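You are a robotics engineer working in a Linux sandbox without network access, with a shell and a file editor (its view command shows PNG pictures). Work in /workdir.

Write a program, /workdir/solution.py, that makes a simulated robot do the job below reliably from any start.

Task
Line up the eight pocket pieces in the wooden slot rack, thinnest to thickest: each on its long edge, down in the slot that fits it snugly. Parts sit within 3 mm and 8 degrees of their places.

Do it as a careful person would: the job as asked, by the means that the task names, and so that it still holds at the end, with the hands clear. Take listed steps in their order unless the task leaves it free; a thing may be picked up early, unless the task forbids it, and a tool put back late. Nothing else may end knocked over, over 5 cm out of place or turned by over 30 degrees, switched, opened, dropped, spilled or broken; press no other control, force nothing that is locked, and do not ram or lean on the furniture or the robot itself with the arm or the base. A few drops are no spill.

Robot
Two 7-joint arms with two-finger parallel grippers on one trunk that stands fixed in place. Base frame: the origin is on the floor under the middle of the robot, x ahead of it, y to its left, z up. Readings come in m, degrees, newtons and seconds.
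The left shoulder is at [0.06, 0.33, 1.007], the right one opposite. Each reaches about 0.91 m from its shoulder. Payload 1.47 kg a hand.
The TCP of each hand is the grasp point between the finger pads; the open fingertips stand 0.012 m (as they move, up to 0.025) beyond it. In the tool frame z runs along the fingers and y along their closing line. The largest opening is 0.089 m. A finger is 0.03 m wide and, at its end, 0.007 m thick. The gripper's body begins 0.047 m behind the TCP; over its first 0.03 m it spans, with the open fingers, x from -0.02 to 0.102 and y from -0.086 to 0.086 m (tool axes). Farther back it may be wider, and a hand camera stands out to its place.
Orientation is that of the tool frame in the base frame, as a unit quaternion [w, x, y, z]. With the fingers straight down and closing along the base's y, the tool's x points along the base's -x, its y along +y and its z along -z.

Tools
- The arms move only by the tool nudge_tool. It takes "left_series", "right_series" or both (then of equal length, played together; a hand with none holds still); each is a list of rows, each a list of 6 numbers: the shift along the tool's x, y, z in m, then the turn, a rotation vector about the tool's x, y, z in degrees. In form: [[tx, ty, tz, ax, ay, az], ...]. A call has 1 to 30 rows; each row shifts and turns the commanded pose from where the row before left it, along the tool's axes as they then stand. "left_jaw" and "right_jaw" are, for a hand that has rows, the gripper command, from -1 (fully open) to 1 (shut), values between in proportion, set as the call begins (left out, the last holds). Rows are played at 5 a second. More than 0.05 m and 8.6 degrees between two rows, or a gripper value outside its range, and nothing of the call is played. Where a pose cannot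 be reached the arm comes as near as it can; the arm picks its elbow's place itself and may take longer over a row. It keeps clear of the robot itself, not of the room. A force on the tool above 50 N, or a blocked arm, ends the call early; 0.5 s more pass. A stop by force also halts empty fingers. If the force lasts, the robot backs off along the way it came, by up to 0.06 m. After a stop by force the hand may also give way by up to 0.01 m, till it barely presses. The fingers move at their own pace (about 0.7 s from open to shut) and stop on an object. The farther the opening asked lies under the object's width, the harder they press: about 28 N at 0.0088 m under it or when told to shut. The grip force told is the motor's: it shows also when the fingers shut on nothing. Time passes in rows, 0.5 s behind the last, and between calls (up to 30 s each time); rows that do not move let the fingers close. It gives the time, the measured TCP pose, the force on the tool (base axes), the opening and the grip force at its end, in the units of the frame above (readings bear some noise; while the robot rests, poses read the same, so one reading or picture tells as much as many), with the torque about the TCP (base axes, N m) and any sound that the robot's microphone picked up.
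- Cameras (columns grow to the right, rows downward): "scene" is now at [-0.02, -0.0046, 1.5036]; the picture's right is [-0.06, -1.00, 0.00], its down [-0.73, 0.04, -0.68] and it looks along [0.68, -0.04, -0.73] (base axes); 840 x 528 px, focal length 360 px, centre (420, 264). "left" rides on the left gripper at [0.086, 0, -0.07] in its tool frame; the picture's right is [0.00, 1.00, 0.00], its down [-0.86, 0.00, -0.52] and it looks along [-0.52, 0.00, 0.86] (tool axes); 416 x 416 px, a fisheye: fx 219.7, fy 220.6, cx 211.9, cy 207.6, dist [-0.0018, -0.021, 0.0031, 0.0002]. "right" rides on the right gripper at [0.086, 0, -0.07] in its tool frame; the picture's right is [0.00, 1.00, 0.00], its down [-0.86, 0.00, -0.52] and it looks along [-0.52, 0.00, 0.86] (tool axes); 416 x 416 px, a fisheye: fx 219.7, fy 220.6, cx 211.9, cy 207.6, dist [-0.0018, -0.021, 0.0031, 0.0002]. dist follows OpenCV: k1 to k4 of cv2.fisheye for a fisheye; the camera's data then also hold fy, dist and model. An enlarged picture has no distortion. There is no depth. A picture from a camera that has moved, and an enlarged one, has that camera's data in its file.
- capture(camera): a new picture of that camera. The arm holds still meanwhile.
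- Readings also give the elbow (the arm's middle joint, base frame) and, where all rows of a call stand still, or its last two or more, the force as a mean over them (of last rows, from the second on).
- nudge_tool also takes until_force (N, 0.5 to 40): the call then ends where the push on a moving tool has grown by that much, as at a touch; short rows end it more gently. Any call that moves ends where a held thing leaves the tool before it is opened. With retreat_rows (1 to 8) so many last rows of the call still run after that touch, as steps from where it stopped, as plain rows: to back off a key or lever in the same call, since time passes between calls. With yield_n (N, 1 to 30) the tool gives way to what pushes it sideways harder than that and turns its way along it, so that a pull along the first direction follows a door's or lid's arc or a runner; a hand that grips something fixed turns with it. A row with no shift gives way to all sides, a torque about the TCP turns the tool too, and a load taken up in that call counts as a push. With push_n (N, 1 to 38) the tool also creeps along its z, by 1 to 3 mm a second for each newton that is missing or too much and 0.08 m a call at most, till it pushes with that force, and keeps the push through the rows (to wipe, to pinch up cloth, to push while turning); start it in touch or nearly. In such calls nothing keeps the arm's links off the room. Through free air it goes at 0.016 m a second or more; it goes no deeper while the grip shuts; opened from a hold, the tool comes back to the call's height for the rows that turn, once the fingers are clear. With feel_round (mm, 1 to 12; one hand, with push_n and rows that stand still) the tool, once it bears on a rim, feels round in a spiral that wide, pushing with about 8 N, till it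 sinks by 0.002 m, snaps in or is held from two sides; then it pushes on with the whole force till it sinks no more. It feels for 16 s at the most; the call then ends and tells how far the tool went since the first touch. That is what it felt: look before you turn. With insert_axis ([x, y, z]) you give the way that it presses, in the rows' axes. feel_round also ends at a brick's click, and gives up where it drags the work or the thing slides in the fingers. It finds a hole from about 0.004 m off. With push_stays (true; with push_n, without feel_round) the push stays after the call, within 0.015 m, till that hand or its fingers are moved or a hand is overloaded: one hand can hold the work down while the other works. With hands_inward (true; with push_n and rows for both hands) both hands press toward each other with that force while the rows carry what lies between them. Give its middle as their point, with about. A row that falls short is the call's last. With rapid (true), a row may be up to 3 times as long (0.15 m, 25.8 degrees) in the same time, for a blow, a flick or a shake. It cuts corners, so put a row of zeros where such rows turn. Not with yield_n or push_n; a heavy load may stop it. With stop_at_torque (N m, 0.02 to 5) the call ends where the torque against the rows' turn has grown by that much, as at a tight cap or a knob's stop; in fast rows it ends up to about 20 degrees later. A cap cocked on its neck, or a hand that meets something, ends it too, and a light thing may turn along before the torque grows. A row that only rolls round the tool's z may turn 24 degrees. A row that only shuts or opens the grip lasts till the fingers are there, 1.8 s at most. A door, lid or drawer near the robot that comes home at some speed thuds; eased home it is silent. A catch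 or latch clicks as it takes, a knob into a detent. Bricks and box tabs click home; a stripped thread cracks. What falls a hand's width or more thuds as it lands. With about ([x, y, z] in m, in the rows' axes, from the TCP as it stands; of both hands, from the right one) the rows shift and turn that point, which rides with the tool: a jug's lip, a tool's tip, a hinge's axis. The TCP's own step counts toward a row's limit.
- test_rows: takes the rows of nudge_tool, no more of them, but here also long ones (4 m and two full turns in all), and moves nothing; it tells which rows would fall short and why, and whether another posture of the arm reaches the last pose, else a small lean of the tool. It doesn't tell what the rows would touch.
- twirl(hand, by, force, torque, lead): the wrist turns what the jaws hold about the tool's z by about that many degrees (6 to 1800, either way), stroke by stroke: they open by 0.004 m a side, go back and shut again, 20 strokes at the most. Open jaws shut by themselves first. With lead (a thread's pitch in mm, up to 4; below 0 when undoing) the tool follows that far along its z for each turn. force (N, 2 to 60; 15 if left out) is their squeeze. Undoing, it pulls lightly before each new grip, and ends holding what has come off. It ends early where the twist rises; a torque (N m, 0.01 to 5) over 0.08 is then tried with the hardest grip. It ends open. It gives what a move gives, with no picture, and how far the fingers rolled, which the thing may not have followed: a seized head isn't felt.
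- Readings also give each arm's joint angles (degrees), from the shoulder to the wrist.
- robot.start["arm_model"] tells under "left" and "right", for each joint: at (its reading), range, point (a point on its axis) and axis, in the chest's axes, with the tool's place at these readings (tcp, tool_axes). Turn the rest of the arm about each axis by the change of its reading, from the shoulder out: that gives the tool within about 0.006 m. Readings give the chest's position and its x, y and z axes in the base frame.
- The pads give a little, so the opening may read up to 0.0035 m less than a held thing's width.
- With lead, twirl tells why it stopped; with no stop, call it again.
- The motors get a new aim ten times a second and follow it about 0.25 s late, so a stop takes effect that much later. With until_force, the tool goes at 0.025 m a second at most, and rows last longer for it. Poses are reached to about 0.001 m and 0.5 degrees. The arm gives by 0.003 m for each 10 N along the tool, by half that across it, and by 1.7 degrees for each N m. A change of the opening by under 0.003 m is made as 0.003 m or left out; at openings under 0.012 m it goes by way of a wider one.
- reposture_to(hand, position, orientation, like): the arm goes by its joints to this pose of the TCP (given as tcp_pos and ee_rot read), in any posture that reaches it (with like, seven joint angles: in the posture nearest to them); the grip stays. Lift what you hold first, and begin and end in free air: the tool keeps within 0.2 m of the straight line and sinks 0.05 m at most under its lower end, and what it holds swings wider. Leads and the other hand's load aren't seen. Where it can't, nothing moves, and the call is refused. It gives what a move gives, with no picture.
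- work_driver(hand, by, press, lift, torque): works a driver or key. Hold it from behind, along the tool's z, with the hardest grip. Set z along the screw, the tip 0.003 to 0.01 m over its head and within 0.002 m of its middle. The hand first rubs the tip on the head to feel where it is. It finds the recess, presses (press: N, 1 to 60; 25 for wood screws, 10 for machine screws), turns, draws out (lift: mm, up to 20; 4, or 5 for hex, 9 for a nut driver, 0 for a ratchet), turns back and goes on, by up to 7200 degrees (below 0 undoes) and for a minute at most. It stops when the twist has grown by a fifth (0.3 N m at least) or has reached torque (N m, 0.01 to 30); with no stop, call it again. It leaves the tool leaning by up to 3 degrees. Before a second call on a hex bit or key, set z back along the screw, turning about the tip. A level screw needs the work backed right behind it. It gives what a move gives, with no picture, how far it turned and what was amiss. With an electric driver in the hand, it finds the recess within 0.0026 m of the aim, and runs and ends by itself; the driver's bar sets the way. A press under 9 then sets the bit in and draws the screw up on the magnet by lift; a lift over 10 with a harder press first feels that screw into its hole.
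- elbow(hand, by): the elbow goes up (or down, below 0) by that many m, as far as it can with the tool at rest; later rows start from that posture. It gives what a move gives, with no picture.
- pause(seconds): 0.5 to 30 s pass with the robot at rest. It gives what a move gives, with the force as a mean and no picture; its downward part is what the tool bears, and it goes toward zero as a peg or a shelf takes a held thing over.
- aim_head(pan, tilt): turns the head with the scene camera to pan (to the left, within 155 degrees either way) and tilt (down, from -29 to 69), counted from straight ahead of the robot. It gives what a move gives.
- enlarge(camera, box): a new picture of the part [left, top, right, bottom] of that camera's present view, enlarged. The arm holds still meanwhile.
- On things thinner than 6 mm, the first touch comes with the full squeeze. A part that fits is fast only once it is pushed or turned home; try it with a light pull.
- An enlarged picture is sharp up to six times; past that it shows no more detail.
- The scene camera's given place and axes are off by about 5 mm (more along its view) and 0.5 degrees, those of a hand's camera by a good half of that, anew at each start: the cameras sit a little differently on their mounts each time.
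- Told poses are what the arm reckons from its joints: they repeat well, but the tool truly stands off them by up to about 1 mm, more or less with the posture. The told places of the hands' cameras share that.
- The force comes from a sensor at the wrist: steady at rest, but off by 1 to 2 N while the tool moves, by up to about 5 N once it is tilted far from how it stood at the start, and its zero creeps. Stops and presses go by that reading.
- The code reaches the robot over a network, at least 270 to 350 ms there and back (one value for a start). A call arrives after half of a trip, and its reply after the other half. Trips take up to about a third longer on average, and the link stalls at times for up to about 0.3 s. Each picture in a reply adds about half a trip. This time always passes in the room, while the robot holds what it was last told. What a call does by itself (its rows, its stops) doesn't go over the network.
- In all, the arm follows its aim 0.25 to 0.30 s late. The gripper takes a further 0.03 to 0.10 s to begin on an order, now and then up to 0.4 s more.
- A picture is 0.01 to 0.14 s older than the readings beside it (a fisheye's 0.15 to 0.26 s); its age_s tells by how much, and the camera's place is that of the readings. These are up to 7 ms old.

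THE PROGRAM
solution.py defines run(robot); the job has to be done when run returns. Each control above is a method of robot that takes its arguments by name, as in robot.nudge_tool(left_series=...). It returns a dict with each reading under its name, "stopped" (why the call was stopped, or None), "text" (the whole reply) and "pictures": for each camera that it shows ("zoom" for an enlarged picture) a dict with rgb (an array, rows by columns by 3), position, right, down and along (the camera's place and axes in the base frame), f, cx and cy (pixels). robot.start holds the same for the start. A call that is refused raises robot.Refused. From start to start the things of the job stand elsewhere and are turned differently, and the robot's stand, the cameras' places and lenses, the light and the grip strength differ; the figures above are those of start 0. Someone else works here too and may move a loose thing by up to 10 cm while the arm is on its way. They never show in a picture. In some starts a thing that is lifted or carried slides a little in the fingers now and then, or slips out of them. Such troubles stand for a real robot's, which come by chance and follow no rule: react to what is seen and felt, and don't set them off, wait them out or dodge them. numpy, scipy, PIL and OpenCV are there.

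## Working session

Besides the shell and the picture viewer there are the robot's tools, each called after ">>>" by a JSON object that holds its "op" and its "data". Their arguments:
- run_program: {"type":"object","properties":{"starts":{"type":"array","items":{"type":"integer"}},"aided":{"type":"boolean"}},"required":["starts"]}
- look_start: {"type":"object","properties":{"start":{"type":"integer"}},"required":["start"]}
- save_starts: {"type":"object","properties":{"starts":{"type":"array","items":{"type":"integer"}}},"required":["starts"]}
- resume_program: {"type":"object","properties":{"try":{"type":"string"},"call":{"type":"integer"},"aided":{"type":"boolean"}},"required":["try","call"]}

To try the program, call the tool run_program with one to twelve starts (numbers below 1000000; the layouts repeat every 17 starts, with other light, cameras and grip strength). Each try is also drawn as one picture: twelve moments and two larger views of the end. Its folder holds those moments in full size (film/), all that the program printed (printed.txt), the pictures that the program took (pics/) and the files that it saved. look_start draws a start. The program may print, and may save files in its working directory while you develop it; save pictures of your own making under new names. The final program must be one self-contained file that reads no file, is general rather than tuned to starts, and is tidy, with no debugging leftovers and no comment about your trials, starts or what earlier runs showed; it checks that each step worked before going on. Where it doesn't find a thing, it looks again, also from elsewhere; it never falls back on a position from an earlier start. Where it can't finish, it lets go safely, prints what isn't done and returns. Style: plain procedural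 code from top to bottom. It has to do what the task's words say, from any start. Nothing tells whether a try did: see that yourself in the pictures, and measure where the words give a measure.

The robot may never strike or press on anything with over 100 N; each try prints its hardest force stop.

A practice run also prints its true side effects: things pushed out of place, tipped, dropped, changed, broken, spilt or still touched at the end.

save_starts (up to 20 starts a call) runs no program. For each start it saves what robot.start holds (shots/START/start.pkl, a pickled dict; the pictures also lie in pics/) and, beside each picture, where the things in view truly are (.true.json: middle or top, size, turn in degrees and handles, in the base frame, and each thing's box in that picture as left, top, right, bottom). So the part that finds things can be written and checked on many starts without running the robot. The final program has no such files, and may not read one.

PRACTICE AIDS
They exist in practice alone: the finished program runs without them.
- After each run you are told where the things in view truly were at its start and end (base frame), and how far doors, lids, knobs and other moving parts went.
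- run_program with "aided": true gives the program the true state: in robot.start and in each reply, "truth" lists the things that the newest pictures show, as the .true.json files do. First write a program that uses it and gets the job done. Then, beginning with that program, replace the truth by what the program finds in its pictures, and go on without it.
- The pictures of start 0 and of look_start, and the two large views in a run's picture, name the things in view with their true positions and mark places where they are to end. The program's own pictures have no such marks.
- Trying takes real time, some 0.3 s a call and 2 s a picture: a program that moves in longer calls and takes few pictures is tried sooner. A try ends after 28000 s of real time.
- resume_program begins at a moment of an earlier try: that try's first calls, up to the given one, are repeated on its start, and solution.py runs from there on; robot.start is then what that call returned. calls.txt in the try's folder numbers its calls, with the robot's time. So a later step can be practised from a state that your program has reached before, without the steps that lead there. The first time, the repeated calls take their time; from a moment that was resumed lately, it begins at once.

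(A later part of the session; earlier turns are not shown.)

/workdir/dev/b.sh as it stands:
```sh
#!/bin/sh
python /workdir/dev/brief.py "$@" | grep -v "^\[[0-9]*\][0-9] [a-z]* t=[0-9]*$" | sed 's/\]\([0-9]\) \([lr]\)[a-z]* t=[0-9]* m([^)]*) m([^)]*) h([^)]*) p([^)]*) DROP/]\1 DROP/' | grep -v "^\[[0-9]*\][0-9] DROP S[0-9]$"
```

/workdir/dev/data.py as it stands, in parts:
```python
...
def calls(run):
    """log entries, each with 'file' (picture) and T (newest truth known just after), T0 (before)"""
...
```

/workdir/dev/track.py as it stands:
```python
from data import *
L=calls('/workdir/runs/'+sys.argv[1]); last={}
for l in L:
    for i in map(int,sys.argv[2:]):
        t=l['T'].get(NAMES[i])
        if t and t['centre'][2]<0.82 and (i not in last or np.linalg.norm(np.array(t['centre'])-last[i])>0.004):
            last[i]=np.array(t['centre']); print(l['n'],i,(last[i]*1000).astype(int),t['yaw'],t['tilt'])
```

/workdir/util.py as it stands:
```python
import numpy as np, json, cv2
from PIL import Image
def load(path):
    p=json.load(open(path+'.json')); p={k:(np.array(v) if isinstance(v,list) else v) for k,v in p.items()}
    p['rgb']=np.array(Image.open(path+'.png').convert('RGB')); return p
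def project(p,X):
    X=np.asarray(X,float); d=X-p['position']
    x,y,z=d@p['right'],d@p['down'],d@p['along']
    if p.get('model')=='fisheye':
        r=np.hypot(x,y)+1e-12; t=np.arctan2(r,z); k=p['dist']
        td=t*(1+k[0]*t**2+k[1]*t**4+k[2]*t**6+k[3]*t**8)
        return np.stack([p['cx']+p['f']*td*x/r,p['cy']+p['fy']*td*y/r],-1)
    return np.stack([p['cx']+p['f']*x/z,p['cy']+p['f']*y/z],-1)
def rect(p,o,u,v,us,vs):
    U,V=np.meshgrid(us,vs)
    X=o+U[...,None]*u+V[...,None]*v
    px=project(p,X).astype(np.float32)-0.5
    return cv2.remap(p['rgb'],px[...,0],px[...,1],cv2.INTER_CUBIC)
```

>>> {"op": "run_program", "data": {"starts": [4,5,8,15,21,29], "aided": true}}

```text
start 4: the program ran to its end; ended at 880 s after 367 calls; force stops 0; side effects: none; picture: runs/017_start4/film.png
truly, at the start (base frame, m): slot rack middle [0.661, 0.037, 0.775], turned -93.0 degrees; bottle opener middle [0.565, -0.295, 0.781], turned -82.0 degrees; key finder middle [0.654, 0.394, 0.783], turned -99.0 degrees; keyring light middle [0.655, -0.205, 0.781], turned 82.0 degrees; pocket loupe middle [0.559, 0.309, 0.783], turned -83.0 degrees; pocket compass middle [0.564, 0.399, 0.784], turned 91.0 degrees; pill case middle [0.655, -0.295, 0.782], turned -99.0 degrees; pocket tape measure middle [0.565, -0.205, 0.785], turned -87.0 degrees; pocket level middle [0.649, 0.304, 0.781], turned -97.0 degrees; line-up parts board middle [0.61, -0.25, 0.764], turned -90.0 degrees; line-up parts board middle [0.606, 0.352, 0.764], turned -93.0 degrees
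truly, at the end (base frame, m): slot rack middle [0.661, 0.037, 0.775], turned -93.0 degrees; bottle opener middle [0.675, 0.176, 0.791], turned 87.0 degrees; key finder middle [0.674, 0.144, 0.793], turned 87.0 degrees; keyring light middle [0.671, 0.109, 0.791], turned 88.0 degrees; pocket loupe middle [0.67, 0.071, 0.793], turned -93.0 degrees; pocket compass middle [0.667, 0.033, 0.794], turned 87.0 degrees; pill case middle [0.667, -0.008, 0.792], turned -93.0 degrees; pocket tape measure middle [0.665, -0.051, 0.795], turned -93.0 degrees; pocket level middle [0.663, -0.096, 0.791], turned -93.0 degrees; line-up parts board middle [0.606, 0.352, 0.764], turned -93.0 degrees
truly, parts that move: carabiner gate turns from 0 (shut) to 32 (open) degrees: -0 at the start, -0 to -0 on the way, -0 at the end; lifting lever turns from 0 (shut) to 38 (open) degrees: -0 at the start, -0 to -0 on the way, -0 at the end; gauge plunger slides from 0 (shut) to 30 (open) mm: -0 at the start, -0 to -0 on the way, -0 at the end; tare key slides from 0 (shut) to 2 (open) mm: -0 at the start, -0 to -0 on the way, -0 at the end; scale power key slides from 0 (shut) to 2 (open) mm: -0 at the start, -0 to -0 on the way, -0 at the end; fob light button slides from 0 (shut) to 2 (open) mm: -0 at the start, -0 to -0 on the way, -0 at the end; orange pen thumb slider slides from 0 (shut) to 8 (open) mm: 0 at the start, 0 to 0 on the way, 0 at the end; white pen thumb slider slides from 0 (shut) to 8 (open) mm: 0 at the start, 0 to 0 on the way, 0 at the end
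All eight pieces stand in their slots.

start 5: the program ran to its end; ended at 1289 s after 527 calls; force stops 0; side effects: none; picture: runs/017_start5/film.png
truly, at the start (base frame, m): slot rack middle [0.697, 0.026, 0.778], turned -96.0 degrees; bottle opener middle [0.64, -0.289, 0.781], turned -82.0 degrees; key finder middle [0.762, 0.427, 0.783], turned -95.0 degrees; keyring light middle [0.729, -0.198, 0.781], turned 82.0 degrees; pocket loupe middle [0.673, 0.336, 0.783], turned -79.0 degrees; pocket compass middle [0.672, 0.426, 0.784], turned 95.0 degrees; pill case middle [0.73, -0.288, 0.782], turned -99.0 degrees; pocket tape measure middle [0.639, -0.199, 0.785], turned -87.0 degrees; pocket level middle [0.763, 0.337, 0.781], turned -93.0 degrees
truly, at the end (base frame, m): slot rack middle [0.697, 0.024, 0.778], turned -96.0 degrees; bottle opener middle [0.719, 0.162, 0.791], turned 84.0 degrees; key finder middle [0.717, 0.13, 0.794], turned -96.0 degrees; keyring light middle [0.711, 0.096, 0.793], turned 84.0 degrees; pocket loupe middle [0.707, 0.058, 0.795], turned -96.0 degrees; pocket compass middle [0.705, 0.019, 0.797], turned 84.0 degrees; pill case middle [0.701, -0.021, 0.796], turned -96.0 degrees; pocket tape measure middle [0.696, -0.063, 0.799], turned -96.0 degrees; pocket level middle [0.691, -0.108, 0.797], turned -96.0 degrees
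truly, parts that move: carabiner gate turns from 0 (shut) to 32 (open) degrees: -0 at the start, -0 to -0 on the way, -0 at the end; lifting lever turns from 0 (shut) to 38 (open) degrees: -0 at the start, -0 to -0 on the way, -0 at the end; tare key slides from 0 (shut) to 2 (open) mm: -0 at the start, -0 to -0 on the way, -0 at the end; scale power key slides from 0 (shut) to 2 (open) mm: -0 at the start, -0 to -0 on the way, -0 at the end; fob light button slides from 0 (shut) to 2 (open) mm: -0 at the start, -0 to -0 on the way, -0 at the end; orange pen thumb slider slides from 0 (shut) to 8 (open) mm: 0 at the start, 0 to 0 on the way, 0 at the end
All eight pieces stand in their slots.

start 8: the program ran to its end; ended at 539 s after 257 calls; force stops 0; side effects: none; picture: runs/017_start8/film.png
truly, at the start (base frame, m): slot rack middle [0.651, -0.044, 0.775], turned -63.0 degrees; bottle opener middle [0.607, -0.42, 0.781], turned -81.0 degrees; key finder middle [0.711, 0.309, 0.783], turned -103.0 degrees; keyring light middle [0.694, -0.327, 0.781], turned 83.0 degrees; pocket loupe middle [0.611, 0.23, 0.783], turned -87.0 degrees; pocket compass middle [0.621, 0.32, 0.784], turned 87.0 degrees; pill case middle [0.697, -0.417, 0.782], turned -98.0 degrees; pocket tape measure middle [0.605, -0.33, 0.785], turned -86.0 degrees; pocket level middle [0.7, 0.22, 0.781], turned -101.0 degrees; line-up parts board middle [0.651, -0.374, 0.764], turned -89.0 degrees
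truly, at the end (base frame, m): slot rack middle [0.651, -0.044, 0.775], turned -63.0 degrees; bottle opener middle [0.594, 0.085, 0.791], turned -62.0 degrees; key finder middle [0.608, 0.055, 0.793], turned -63.0 degrees; keyring light middle [0.625, 0.024, 0.791], turned 118.0 degrees; pocket loupe middle [0.642, -0.01, 0.793], turned -63.0 degrees; pocket compass middle [0.66, -0.044, 0.794], turned 118.0 degrees; pill case middle [0.678, -0.08, 0.792], turned 118.0 degrees; pocket tape measure middle [0.699, -0.118, 0.795], turned -62.0 degrees; pocket level middle [0.72, -0.158, 0.791], turned -63.0 degrees; line-up parts board middle [0.651, -0.374, 0.764], turned -89.0 degrees
truly, parts that move: carabiner gate turns from 0 (shut) to 32 (open) degrees: -0 at the start, -0 to -0 on the way, -0 at the end; lifting lever turns from 0 (shut) to 38 (open) degrees: -0 at the start, -0 to -0 on the way, -0 at the end; tare key slides from 0 (shut) to 2 (open) mm: -0 at the start, -0 to -0 on the way, -0 at the end; gauge plunger slides from 0 (shut) to 30 (open) mm: -0 at the start, -0 to -0 on the way, -0 at the end; fob light button slides from 0 (shut) to 2 (open) mm: -0 at the start, -0 to -0 on the way, -0 at the end; orange pen thumb slider slides from 0 (shut) to 8 (open) mm: 0 at the start, 0 to 0 on the way, 0 at the end; caliper slider slides from 0 (shut) to 150 (open) mm: -0 at the start, -0 to -0 on the way, -0 at the end
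All eight pieces stand in their slots.

start 15: the program ran to its end; ended at 1647 s after 679 calls; force stops 0; side effects: none; picture: runs/017_start15/film.png
truly, at the start (base frame, m): slot rack middle [0.739, 0.041, 0.775], turned -86.0 degrees; bottle opener middle [0.638, -0.327, 0.781], turned -81.0 degrees; key finder middle [0.744, 0.402, 0.783], turned -86.0 degrees; keyring light middle [0.726, -0.236, 0.781], turned 83.0 degrees; pocket loupe middle [0.671, 0.297, 0.783], turned -70.0 degrees; pocket compass middle [0.655, 0.386, 0.784], turned 104.0 degrees; pill case middle [0.728, -0.326, 0.782], turned -98.0 degrees; pocket tape measure middle [0.636, -0.237, 0.785], turned -86.0 degrees; pocket level middle [0.76, 0.313, 0.781], turned -84.0 degrees
truly, at the end (base frame, m): 
truly, parts that move: carabiner gate turns from 0 (shut) to 32 (open) degrees: -0 at the start, -0 to -0 on the way, -0 at the end; lifting lever turns from 0 (shut) to 38 (open) degrees: -0 at the start, -0 to -0 on the way, -0 at the end; gauge plunger slides from 0 (shut) to 30 (open) mm: -0 at the start, -0 to -0 on the way, -0 at the end; tare key slides from 0 (shut) to 2 (open) mm: -0 at the start, -0 to -0 on the way, -0 at the end; scale power key slides from 0 (shut) to 2 (open) mm: -0 at the start, -0 to -0 on the way, -0 at the end; fob light button slides from 0 (shut) to 2 (open) mm: -0 at the start, -0 to -0 on the way, -0 at the end; orange pen thumb slider slides from 0 (shut) to 8 (open) mm: 0 at the start, 0 to 0 on the way, 0 at the end
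Not in its slot: keyring light

start 21: the program ran to its end; ended at 542 s after 253 calls; force stops 0; side effects: none; picture: runs/017_start21/film.png
truly, at the start (base frame, m): slot rack middle [0.661, 0.037, 0.775], turned -93.0 degrees; bottle opener middle [0.565, -0.295, 0.781], turned -82.0 degrees; key finder middle [0.654, 0.394, 0.783], turned -99.0 degrees; keyring light middle [0.655, -0.205, 0.781], turned 82.0 degrees; pocket loupe middle [0.559, 0.309, 0.783], turned -83.0 degrees; pocket compass middle [0.564, 0.399, 0.784], turned 91.0 degrees; pill case middle [0.655, -0.295, 0.782], turned -99.0 degrees; pocket tape measure middle [0.565, -0.205, 0.785], turned -87.0 degrees; pocket level middle [0.649, 0.304, 0.781], turned -97.0 degrees; line-up parts board middle [0.61, -0.25, 0.764], turned -90.0 degrees
truly, at the end (base frame, m): slot rack middle [0.661, 0.037, 0.775], turned -93.0 degrees; bottle opener middle [0.675, 0.177, 0.791], turned -93.0 degrees; key finder middle [0.675, 0.144, 0.793], turned -93.0 degrees; keyring light middle [0.672, 0.109, 0.791], turned 87.0 degrees; pocket loupe middle [0.669, 0.072, 0.793], turned -93.0 degrees; pocket compass middle [0.668, 0.033, 0.794], turned -93.0 degrees; pill case middle [0.667, -0.008, 0.792], turned -93.0 degrees; pocket tape measure middle [0.664, -0.051, 0.795], turned -93.0 degrees; pocket level middle [0.663, -0.096, 0.791], turned -93.0 degrees; line-up parts board middle [0.607, 0.351, 0.764], turned -93.0 degrees
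truly, parts that move: carabiner gate turns from 0 (shut) to 32 (open) degrees: -0 at the start, -0 to -0 on the way, -0 at the end; white pen thumb slider slides from 0 (shut) to 8 (open) mm: 0 at the start, 0 to 0 on the way, 0 at the end; lifting lever turns from 0 (shut) to 38 (open) degrees: -0 at the start, -0 to -0 on the way, -0 at the end; tare key slides from 0 (shut) to 2 (open) mm: -0 at the start, -0 to -0 on the way, -0 at the end; scale power key slides from 0 (shut) to 2 (open) mm: -0 at the start, -0 to -0 on the way, -0 at the end; orange pen thumb slider slides from 0 (shut) to 8 (open) mm: 0 at the start, 0 to 0 on the way, 0 at the end; fob light button slides from 0 (shut) to 2 (open) mm: -0 at the start, -0 to -0 on the way, -0 at the end
All eight pieces stand in their slots.

start 29: the program ran to its end; ended at 1744 s after 704 calls; force stops 0; side effects: none; picture: runs/017_start29/film.png
truly, at the start (base frame, m): slot rack middle [0.609, 0.01, 0.775], turned -86.0 degrees; bottle opener middle [0.548, -0.333, 0.781], turned -82.0 degrees; key finder middle [0.643, 0.377, 0.783], turned -99.0 degrees; keyring light middle [0.637, -0.242, 0.781], turned 82.0 degrees; pocket loupe middle [0.549, 0.292, 0.783], turned -83.0 degrees; pocket compass middle [0.553, 0.382, 0.784], turned 91.0 degrees; pill case middle [0.638, -0.332, 0.782], turned -99.0 degrees; pocket tape measure middle [0.547, -0.243, 0.785], turned -87.0 degrees; pocket level middle [0.639, 0.287, 0.781], turned -97.0 degrees; line-up parts board middle [0.596, 0.335, 0.764], turned -93.0 degrees; line-up parts board middle [0.593, -0.287, 0.764], turned -90.0 degrees
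truly, at the end (base frame, m): slot rack middle [0.609, 0.01, 0.775], turned -86.0 degrees; bottle opener middle [0.608, 0.15, 0.791], turned -86.0 degrees; key finder middle [0.61, 0.117, 0.793], turned 94.0 degrees; keyring light middle [0.611, 0.083, 0.791], turned 94.0 degrees; pocket loupe middle [0.615, 0.046, 0.793], turned -86.0 degrees; pocket compass middle [0.618, 0.006, 0.794], turned 94.0 degrees; pill case middle [0.579, -0.24, 0.782], turned 90.0 degrees; pocket tape measure middle [0.621, -0.33, 0.785], turned -90.0 degrees; pocket level middle [0.624, -0.078, 0.797], turned -86.0 degrees; line-up parts board middle [0.596, 0.335, 0.764], turned -93.0 degrees; line-up parts board middle [0.593, -0.287, 0.764], turned -90.0 degrees
truly, parts that move: carabiner gate turns from 0 (shut) to 32 (open) degrees: -0 at the start, -0 to -0 on the way, -0 at the end; lifting lever turns from 0 (shut) to 38 (open) degrees: -0 at the start, -0 to -0 on the way, -0 at the end; tare key slides from 0 (shut) to 2 (open) mm: -0 at the start, -0 to -0 on the way, -0 at the end; scale power key slides from 0 (shut) to 2 (open) mm: -0 at the start, -0 to -0 on the way, -0 at the end; orange pen thumb slider slides from 0 (shut) to 8 (open) mm: 0 at the start, 0 to 0 on the way, 0 at the end; fob light button slides from 0 (shut) to 2 (open) mm: -0 at the start, -0 to -0 on the way, -0 at the end; caliper slider slides from 0 (shut) to 150 (open) mm: -0 at the start, -0 to -0 on the way, -0 at the end; gauge plunger slides from 0 (shut) to 30 (open) mm: -0 at the start, -0 to -0 on the way, -0 at the end
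Not in its slot: pill case, pocket tape measure, pocket level
```

```bash
cd /workdir && dev/b.sh 017_start29 | cut -c1-260 | head -32;  dev/b.sh 017_start15 | cut -c1-260 | head -34
```

```text
== 017_start29
S1 shift [ 4.1 2.66 -0. ]
[34]7 right t=77 m(0.70,0.60 625,-76,802 u4) m(0.75,0.65 625,-75,802 u4) h(-0.05 l0 w22 4) p(T 0.0 0.0) NA right [ 4.58 -3.02 10.62] S1
[48]7 left t=114 m(0.55,0.54 625,-76,800 f4) m(0.77,0.66 626,-75,802 u4) h(0.30 l20 w22 4) p(T -0.8 0.0) ABOVE1
[84]3 right t=204 m(0.66,0.22 559,-336,783 u7) m(0.80,0.15 548,-337,783 u8) h(-0.19 l10 w14 8) p(T -0.0 8.1) S1
[175]5 right t=389 m(0.94,0.52 640,-178,774 u-1) m(0.96,0.58 640,-176,774 u-0) h(3.97 l40 w18 -0) p(F 16.7 33.6) S3
[187]5 right t=426 m(0.94,0.51 640,-177,774 u-1) m(1.00,0.97 640,-178,774 u-2) h(5.08 l0 w18 -2 tight) p(F 9.6 26.0) S3
[199]6 right t=459 m(1.00,0.36 548,-243,785 u3) m(0.98,0.39 548,-243,785 u3) h(-0.23 l0 w20 3) p(T -0.1 19.9) rack0.53 NA right [ 3.9 1.83 14.54] NA right [2.8 0.83 3.74] d[-0.76 -0.83 16.05] d[-0.96 -0.82 16.05] F[-1.37 -1.09 15.75]T/O d[-1.12 -1.81 15.85] d[
[248]6 right t=586 m(1.00,0.37 622,-233,785 u0) m(1.00,0.36 621,-232,785 u0) h(-0.23 l0 w20 0) p(T 0.2 19.9) NA right [ 4.92 2.08 14.74] NA right [1.32 0.38 3.84] d[-1.31 -0.43 17.24] d[-0.51 -0.39 17.24] F[-6.86 -5.69 16.85]T/O d[-7.6 -4.64 17.05] d[ 0.72 0.3
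[286]6 right t=680 m(0.99,0.39 620,-231,785 u-0) m(1.00,0.35 620,-230,785 u-0) h(-0.23 l0 w20 -0) p(T 0.1 19.9) NA right [ 3.01 1.26 15.68] d[ 1.48 -0.44 16.88] d[ 1.56 -0.85 16.18] F[-0.85 -5.5 16.19]T/O d[-1.02 -4.99 16.09] d[ 0.78 -0.64 16.06] d[ 0.88 -0.64
[321]3 left t=780 m(0.86,0.19 541,366,775 f7) m(1.00,0.56 541,365,775 f8) h(0.05 l0 w58 -82) p(T -3.3 58.0) pass 0.058 0.014 [-0.9 spot 0.2 [ 620. -280. 768.] 0.0 ABOVE3
[354]1 left t=865 m(1.00,0.94 646,390,773 f170) m(1.00,0.70 646,390,773 f171) h(0.01 l0 w58 81) p(T -3.5 58.0) pass 0.058 0.0101 [-1. spot 0.3 [ 580. -340. 768.] 0.0 S3
[413]5 right t=1004 m(0.94,0.51 640,-177,774 u-2) m(0.94,0.55 640,-177,774 u-0) h(5.87 l10 w58 -90) p(T 1.3 58.0) spot 0.1 [ 550. -250. 768.] 0.0 S5
[431]5 right t=1042 m(0.98,0.86 550,-251,782 u89) m(0.97,0.97 550,-250,782 u90) h(0.20 l0 w18 90) p(T -0.3 17.9) rack0.53 rack0.56 rack0.56 rack0.56 spot 0.2 [ 600. -280. 768.] 0.0 S5
[464]5 right t=1114 m(0.96,0.57 600,-281,782 u0) m(0.98,0.58 599,-280,782 u-0) h(-0.28 l0 w18 -0) p(T -0.4 17.9) rack0.54 rack0.54 rack0.56 rack0.54 spot 0.2 [ 600. -280. 768.] 0.0 S5
[497]6 right t=1188 m(0.97,0.35 621,-231,785 u-0) m(1.00,0.34 621,-231,785 u-0) h(-0.23 l0 w20 -0) p(T -0.3 19.9) NA right [ 4.32 1.36 14.59] NA right [1.62 0.86 3.79] d[-0.79 -0.09 17.29] d[ 1. -0.41 17.09] F[-1.99 -1.62 16.89]T/O d[-2.57 -1.28 17.19] d[ 0.1 
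[542]6 right t=1308 m(1.00,0.41 619,-329,785 u-0) m(1.00,0.38 619,-329,785 u-0) h(-0.33 l0 w20 -0) p(T -0.5 19.9) NA right [ 4.15 2.44 14.3 ] NA right [1.75 0.44 3.6 ] d[-0. -0.76 17.3 ] d[ 0.89 -0.82 16.3 ] F[-5.8 -2.09 16. ]T/O d[-6.32 -2.36 16. ] d[ 0.64 -0
[577]6 right t=1407 m(1.00,0.41 610,-332,785 u-0) m(1.00,0.36 610,-331,785 u-0) h(-0.33 l0 w20 -0) p(T -0.4 19.9) NA right [ 4.55 1.84 14.35] NA right [ 1.95 -0.06 3.65] d[ 1.65 -0.06 21.55] d[ 2.98 0.35 21.55] F[ 2.47 0.29 21.25]T/O d[ 2.19 0.5 21.55] d[ 0.71
[612]7 left t=1507 m(0.53,0.00 652,254,782 u-3) ABOVE5
[626]7 right t=1544 m(0.83,0.00 601,-281,782 u0) S5
[633]7 right t=1562 m(0.82,0.00 601,-281,782 u-0) S5
[640]7 right t=1582 m(0.69,0.69 625,-76,803 u4) m(0.77,0.55 626,-75,803 u5) h(1.15 l0 w22 5) p(T 0.1 0.0) ABOVE5
[661]7 left t=1630 m(0.84,0.71 626,-79,800 f4) m(0.69,0.63 626,-74,803 u5) h(1.50 l20 w22 5) p(T 0.2 0.0) S5
[676]7 right t=1666 m(0.70,0.69 625,-75,803 u4) m(0.74,0.63 624,-75,803 u5) h(2.25 l0 w22 5 aside) p(T -0.5 0.0) NA right [ 4.63 -2.27 10.44] S5
[690]5 right t=1701 m(0.98,0.47 601,-281,782 u0) m(0.97,0.98 601,-281,782 u-0) h(2.32 l30 w18 -0 aside) p(T 0.4 17.9) spot 0.1 [ 580. -240. 768.] 0.0
== 017_start15
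S1 shift [ 8.47 -2.74 -0. ]
[64]0 right t=136 m(0.89,0.54 639,-326,781 u9) m(0.82,0.77 631,-328,781 u8) h(1.71 l0 w8 8) p(T -1.2 8.1) spot 0.2 [ 650. -110. 760.] 0.0 NA right [ 3.3 -1.1 3.2] S1
[81]1 DROP ABOVE1
[103]4 right t=227 m(0.92,0.00 750,-4,795 u4) S1
[110]0 left t=250 m(0.78,0.63 653,-109,773 u0) m(0.82,0.73 655,-109,773 u0) h(0.31 l20 w8 0) p(T -0.9 8.1) d[-0.31 -0.15 9.93] d[-0.53 -0.43 9.63] F[-2.78 0.44 -0.17]
[175]2 right t=395 m(0.99,0.86 753,-157,766 f7) m(1.00,0.90 752,-158,766 f8) h(5.78 l40 w27 8) p(F 16.3 42.9) S4
[187]4 left t=415 m(0.57,0.21 666,367,784 u17) S4
[194]2 right t=435 NA right [ 1.2 -3.08 -2.81] m(0.99,0.86 752,-157,766 f8) m(1.00,0.87 752,-157,766 f8) h(6.08 l40 w27 8 aside) p(F 16.1 42.9) S4
[207]3 left t=471 m(0.90,0.01 676,357,775 f62) m(0.80,0.14 675,363,783 u62) h(0.14 l20 w14 62) p(F 15.5 30.0) ABOVE4
[226]3 left t=517 m(0.87,0.08 677,357,775 f65) m(0.82,0.11 675,364,783 u63) h(1.35 l20 w14 63) p(F 15.7 30.3) S4
[239]1 left t=549 m(1.00,0.97 744,355,773 f4) m(1.00,0.94 744,355,773 f4) h(1.76 l10 w30 4) p(T -0.8 30.0) spot 0.6 [630. -80. 760.] 0.0 S4
[257]1 right t=596 m(0.93,0.76 631,-79,765 f-0) m(0.96,0.90 631,-80,765 f-1) h(0.37 l0 w58 89) p(T -2.7 58.1) pass 0.0581 0.01 [0.2, spot 0.1 [640. 20. 760.] 0.0 ABOVE4
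[290]4 left t=681 m(0.67,-0.00 759,65,807 u4) S4
[298]4 left t=702 m(0.80,-0.00 750,0,807 u4) S4
[321]4 left t=762 m(0.57,0.24 664,359,776 f16) m(0.59,0.26 664,359,776 f16) h(2.22 l20 w33 16 aside) p(T 6.9 31.4) NA left [ 0.06 0.1 -14.1 ]LEFT S5
[335]3 left t=782 m(0.98,0.24 708,335,775 f151) m(0.97,0.18 708,336,775 f149) h(1.82 l0 w30 -31) p(T -0.7 30.0) spot 0.5 [690. 310. 768.] 29.9 S5
[353]2 right t=823 m(0.99,0.86 752,-157,766 f8) m(1.00,0.90 752,-158,766 f8) h(6.08 l40 w27 8 aside) p(F 16.1 42.5) S5
[365]3 left t=855 m(0.88,0.11 690,310,775 f30) m(0.97,0.52 690,311,775 f30) h(-0.01 l0 w58 -60) p(T -2.8 58.1) NA right [0.2 1.14 4.46] pass 0.0581 0.0141 [0. spot 0.1 [640. -20. 760.] 0.0 NA right [2.8 1.4 3.9] ABOVE5
[415]2 right t=979 m(0.99,0.87 752,-157,766 f8) m(1.00,0.89 752,-158,766 f8) h(6.98 l40 w27 8) p(F 16.0 43.3) S6
[429]2 right t=1008 m(0.99,0.86 752,-157,766 f8) m(1.00,0.87 752,-157,766 f8) h(7.28 l40 w27 8 aside) p(F 16.1 43.7) S6
[441]2 right t=1041 m(0.99,0.86 752,-156,766 f8) m(1.00,0.90 752,-158,766 f8) h(7.28 l40 w27 8 aside) p(F 16.2 43.3) S6
[453]4 left t=1071 m(1.00,0.73 665,380,776 f36) m(1.00,0.78 664,380,776 f35) h(-0.10 l0 w58 -55) p(T -2.7 58.1) pass 0.0581 0.0159 [0. spot 0.1 [640. -10. 760.] 0.0 ABOVE6
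[502]2 right t=1190 m(1.00,0.86 752,-157,766 f8) m(1.00,0.89 752,-158,766 f8) h(8.18 l40 w27 8) p(F 16.1 42.9) S7
[516]2 right t=1220 m(0.99,0.86 752,-157,766 f8) m(1.00,0.88 752,-158,766 f8) h(8.48 l40 w27 8 aside) p(F 16.1 43.3) S7
[528]2 right t=1252 m(0.99,0.86 752,-156,766 f8) m(1.00,0.90 753,-157,766 f8) h(8.48 l40 w27 8 aside) p(F 16.0 43.3) S7
[540]2 right t=1284 m(0.99,0.87 752,-157,766 f8) m(1.00,0.89 752,-157,766 f8) h(9.38 l40 w27 8) p(F 16.0 42.9) ABOVE7
[559]2 right t=1333 m(0.99,0.87 752,-157,766 f8) m(0.98,0.87 753,-158,766 f8) h(9.68 l40 w27 8 aside) p(F 15.9 43.3) S7
[571]2 right t=1364 m(1.00,0.86 752,-157,766 f8) m(0.99,0.90 752,-157,766 f8) h(9.68 l40 w27 8 aside) p(F 16.1 42.9) S7
[583]2 right t=1396 m(0.99,0.86 752,-157,766 f8) NA right [ 2.19 -3.33 1.35] m(1.00,0.89 752,-157,766 f8) h(10.58 l40 w27 8) p(F 16.1 42.5) ABOVE7
[603]2 right t=1446 m(0.99,0.86 752,-157,766 f8) m(1.00,0.88 752,-157,766 f8) h(10.88 l40 w27 8 aside) p(F 16.3 43.3) S7
[615]2 right t=1477 m(0.99,0.86 752,-157,766 f8) m(1.00,0.90 752,-158,766 f8) h(10.88 l40 w27 8 aside) p(F 16.1 43.3) S7
[627]2 right t=1509 m(1.00,0.86 752,-157,766 f8) m(1.00,0.89 752,-158,766 f8) h(11.78 l40 w27 8) p(F 16.2 42.9) ABOVE7
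[646]2 right t=1556 m(0.99,0.86 752,-157,766 f8) m(0.97,0.87 752,-157,766 f8) h(12.08 l40 w27 8 aside) p(F 16.1 43.3) S7
```

```bash
cd /workdir/dev && python track.py 017_start29 7 | head; python track.py 017_start15 3 4 | head -12; python - <<'E'
from data import *
from PIL import Image
im=Image.new('RGB',(1664,832))
for row,(r,ns) in enumerate((('017_start29',(36,38,84,86)),('017_start15',(177,189,209,211)))):
    L=calls('/workdir/runs/'+r)
    for k,n in enumerate(ns):
        l=[l for l in L[n-1:] if 'file' in l][0]; im.paste(Image.open(l['file']+'.png').resize((416,416)),(k*416,row*416))
im.save('v.png')
E
```

```text
1 7 [639 287 781] -97.0 0
29 7 [623 -79 797] -86.0 49
1 3 [671 297 783] -70.0 0
1 4 [655 386 784] 104.0 0
44 4 [664 358 776] -127.0 90
59 3 [680 357 791] 125.0 90
327 3 [703 338 784] 67.0 37
327 4 [661 366 776] 149.0 90
329 3 [708 334 775] -11.0 90
329 4 [665 364 778] 120.0 83
330 4 [665 379 776] -131.0 90
346 3 [690 309 775] 174.0 90
385 3 [639 -20 775] -90.0 0
411 3 [745  78 813] -86.0 1
```

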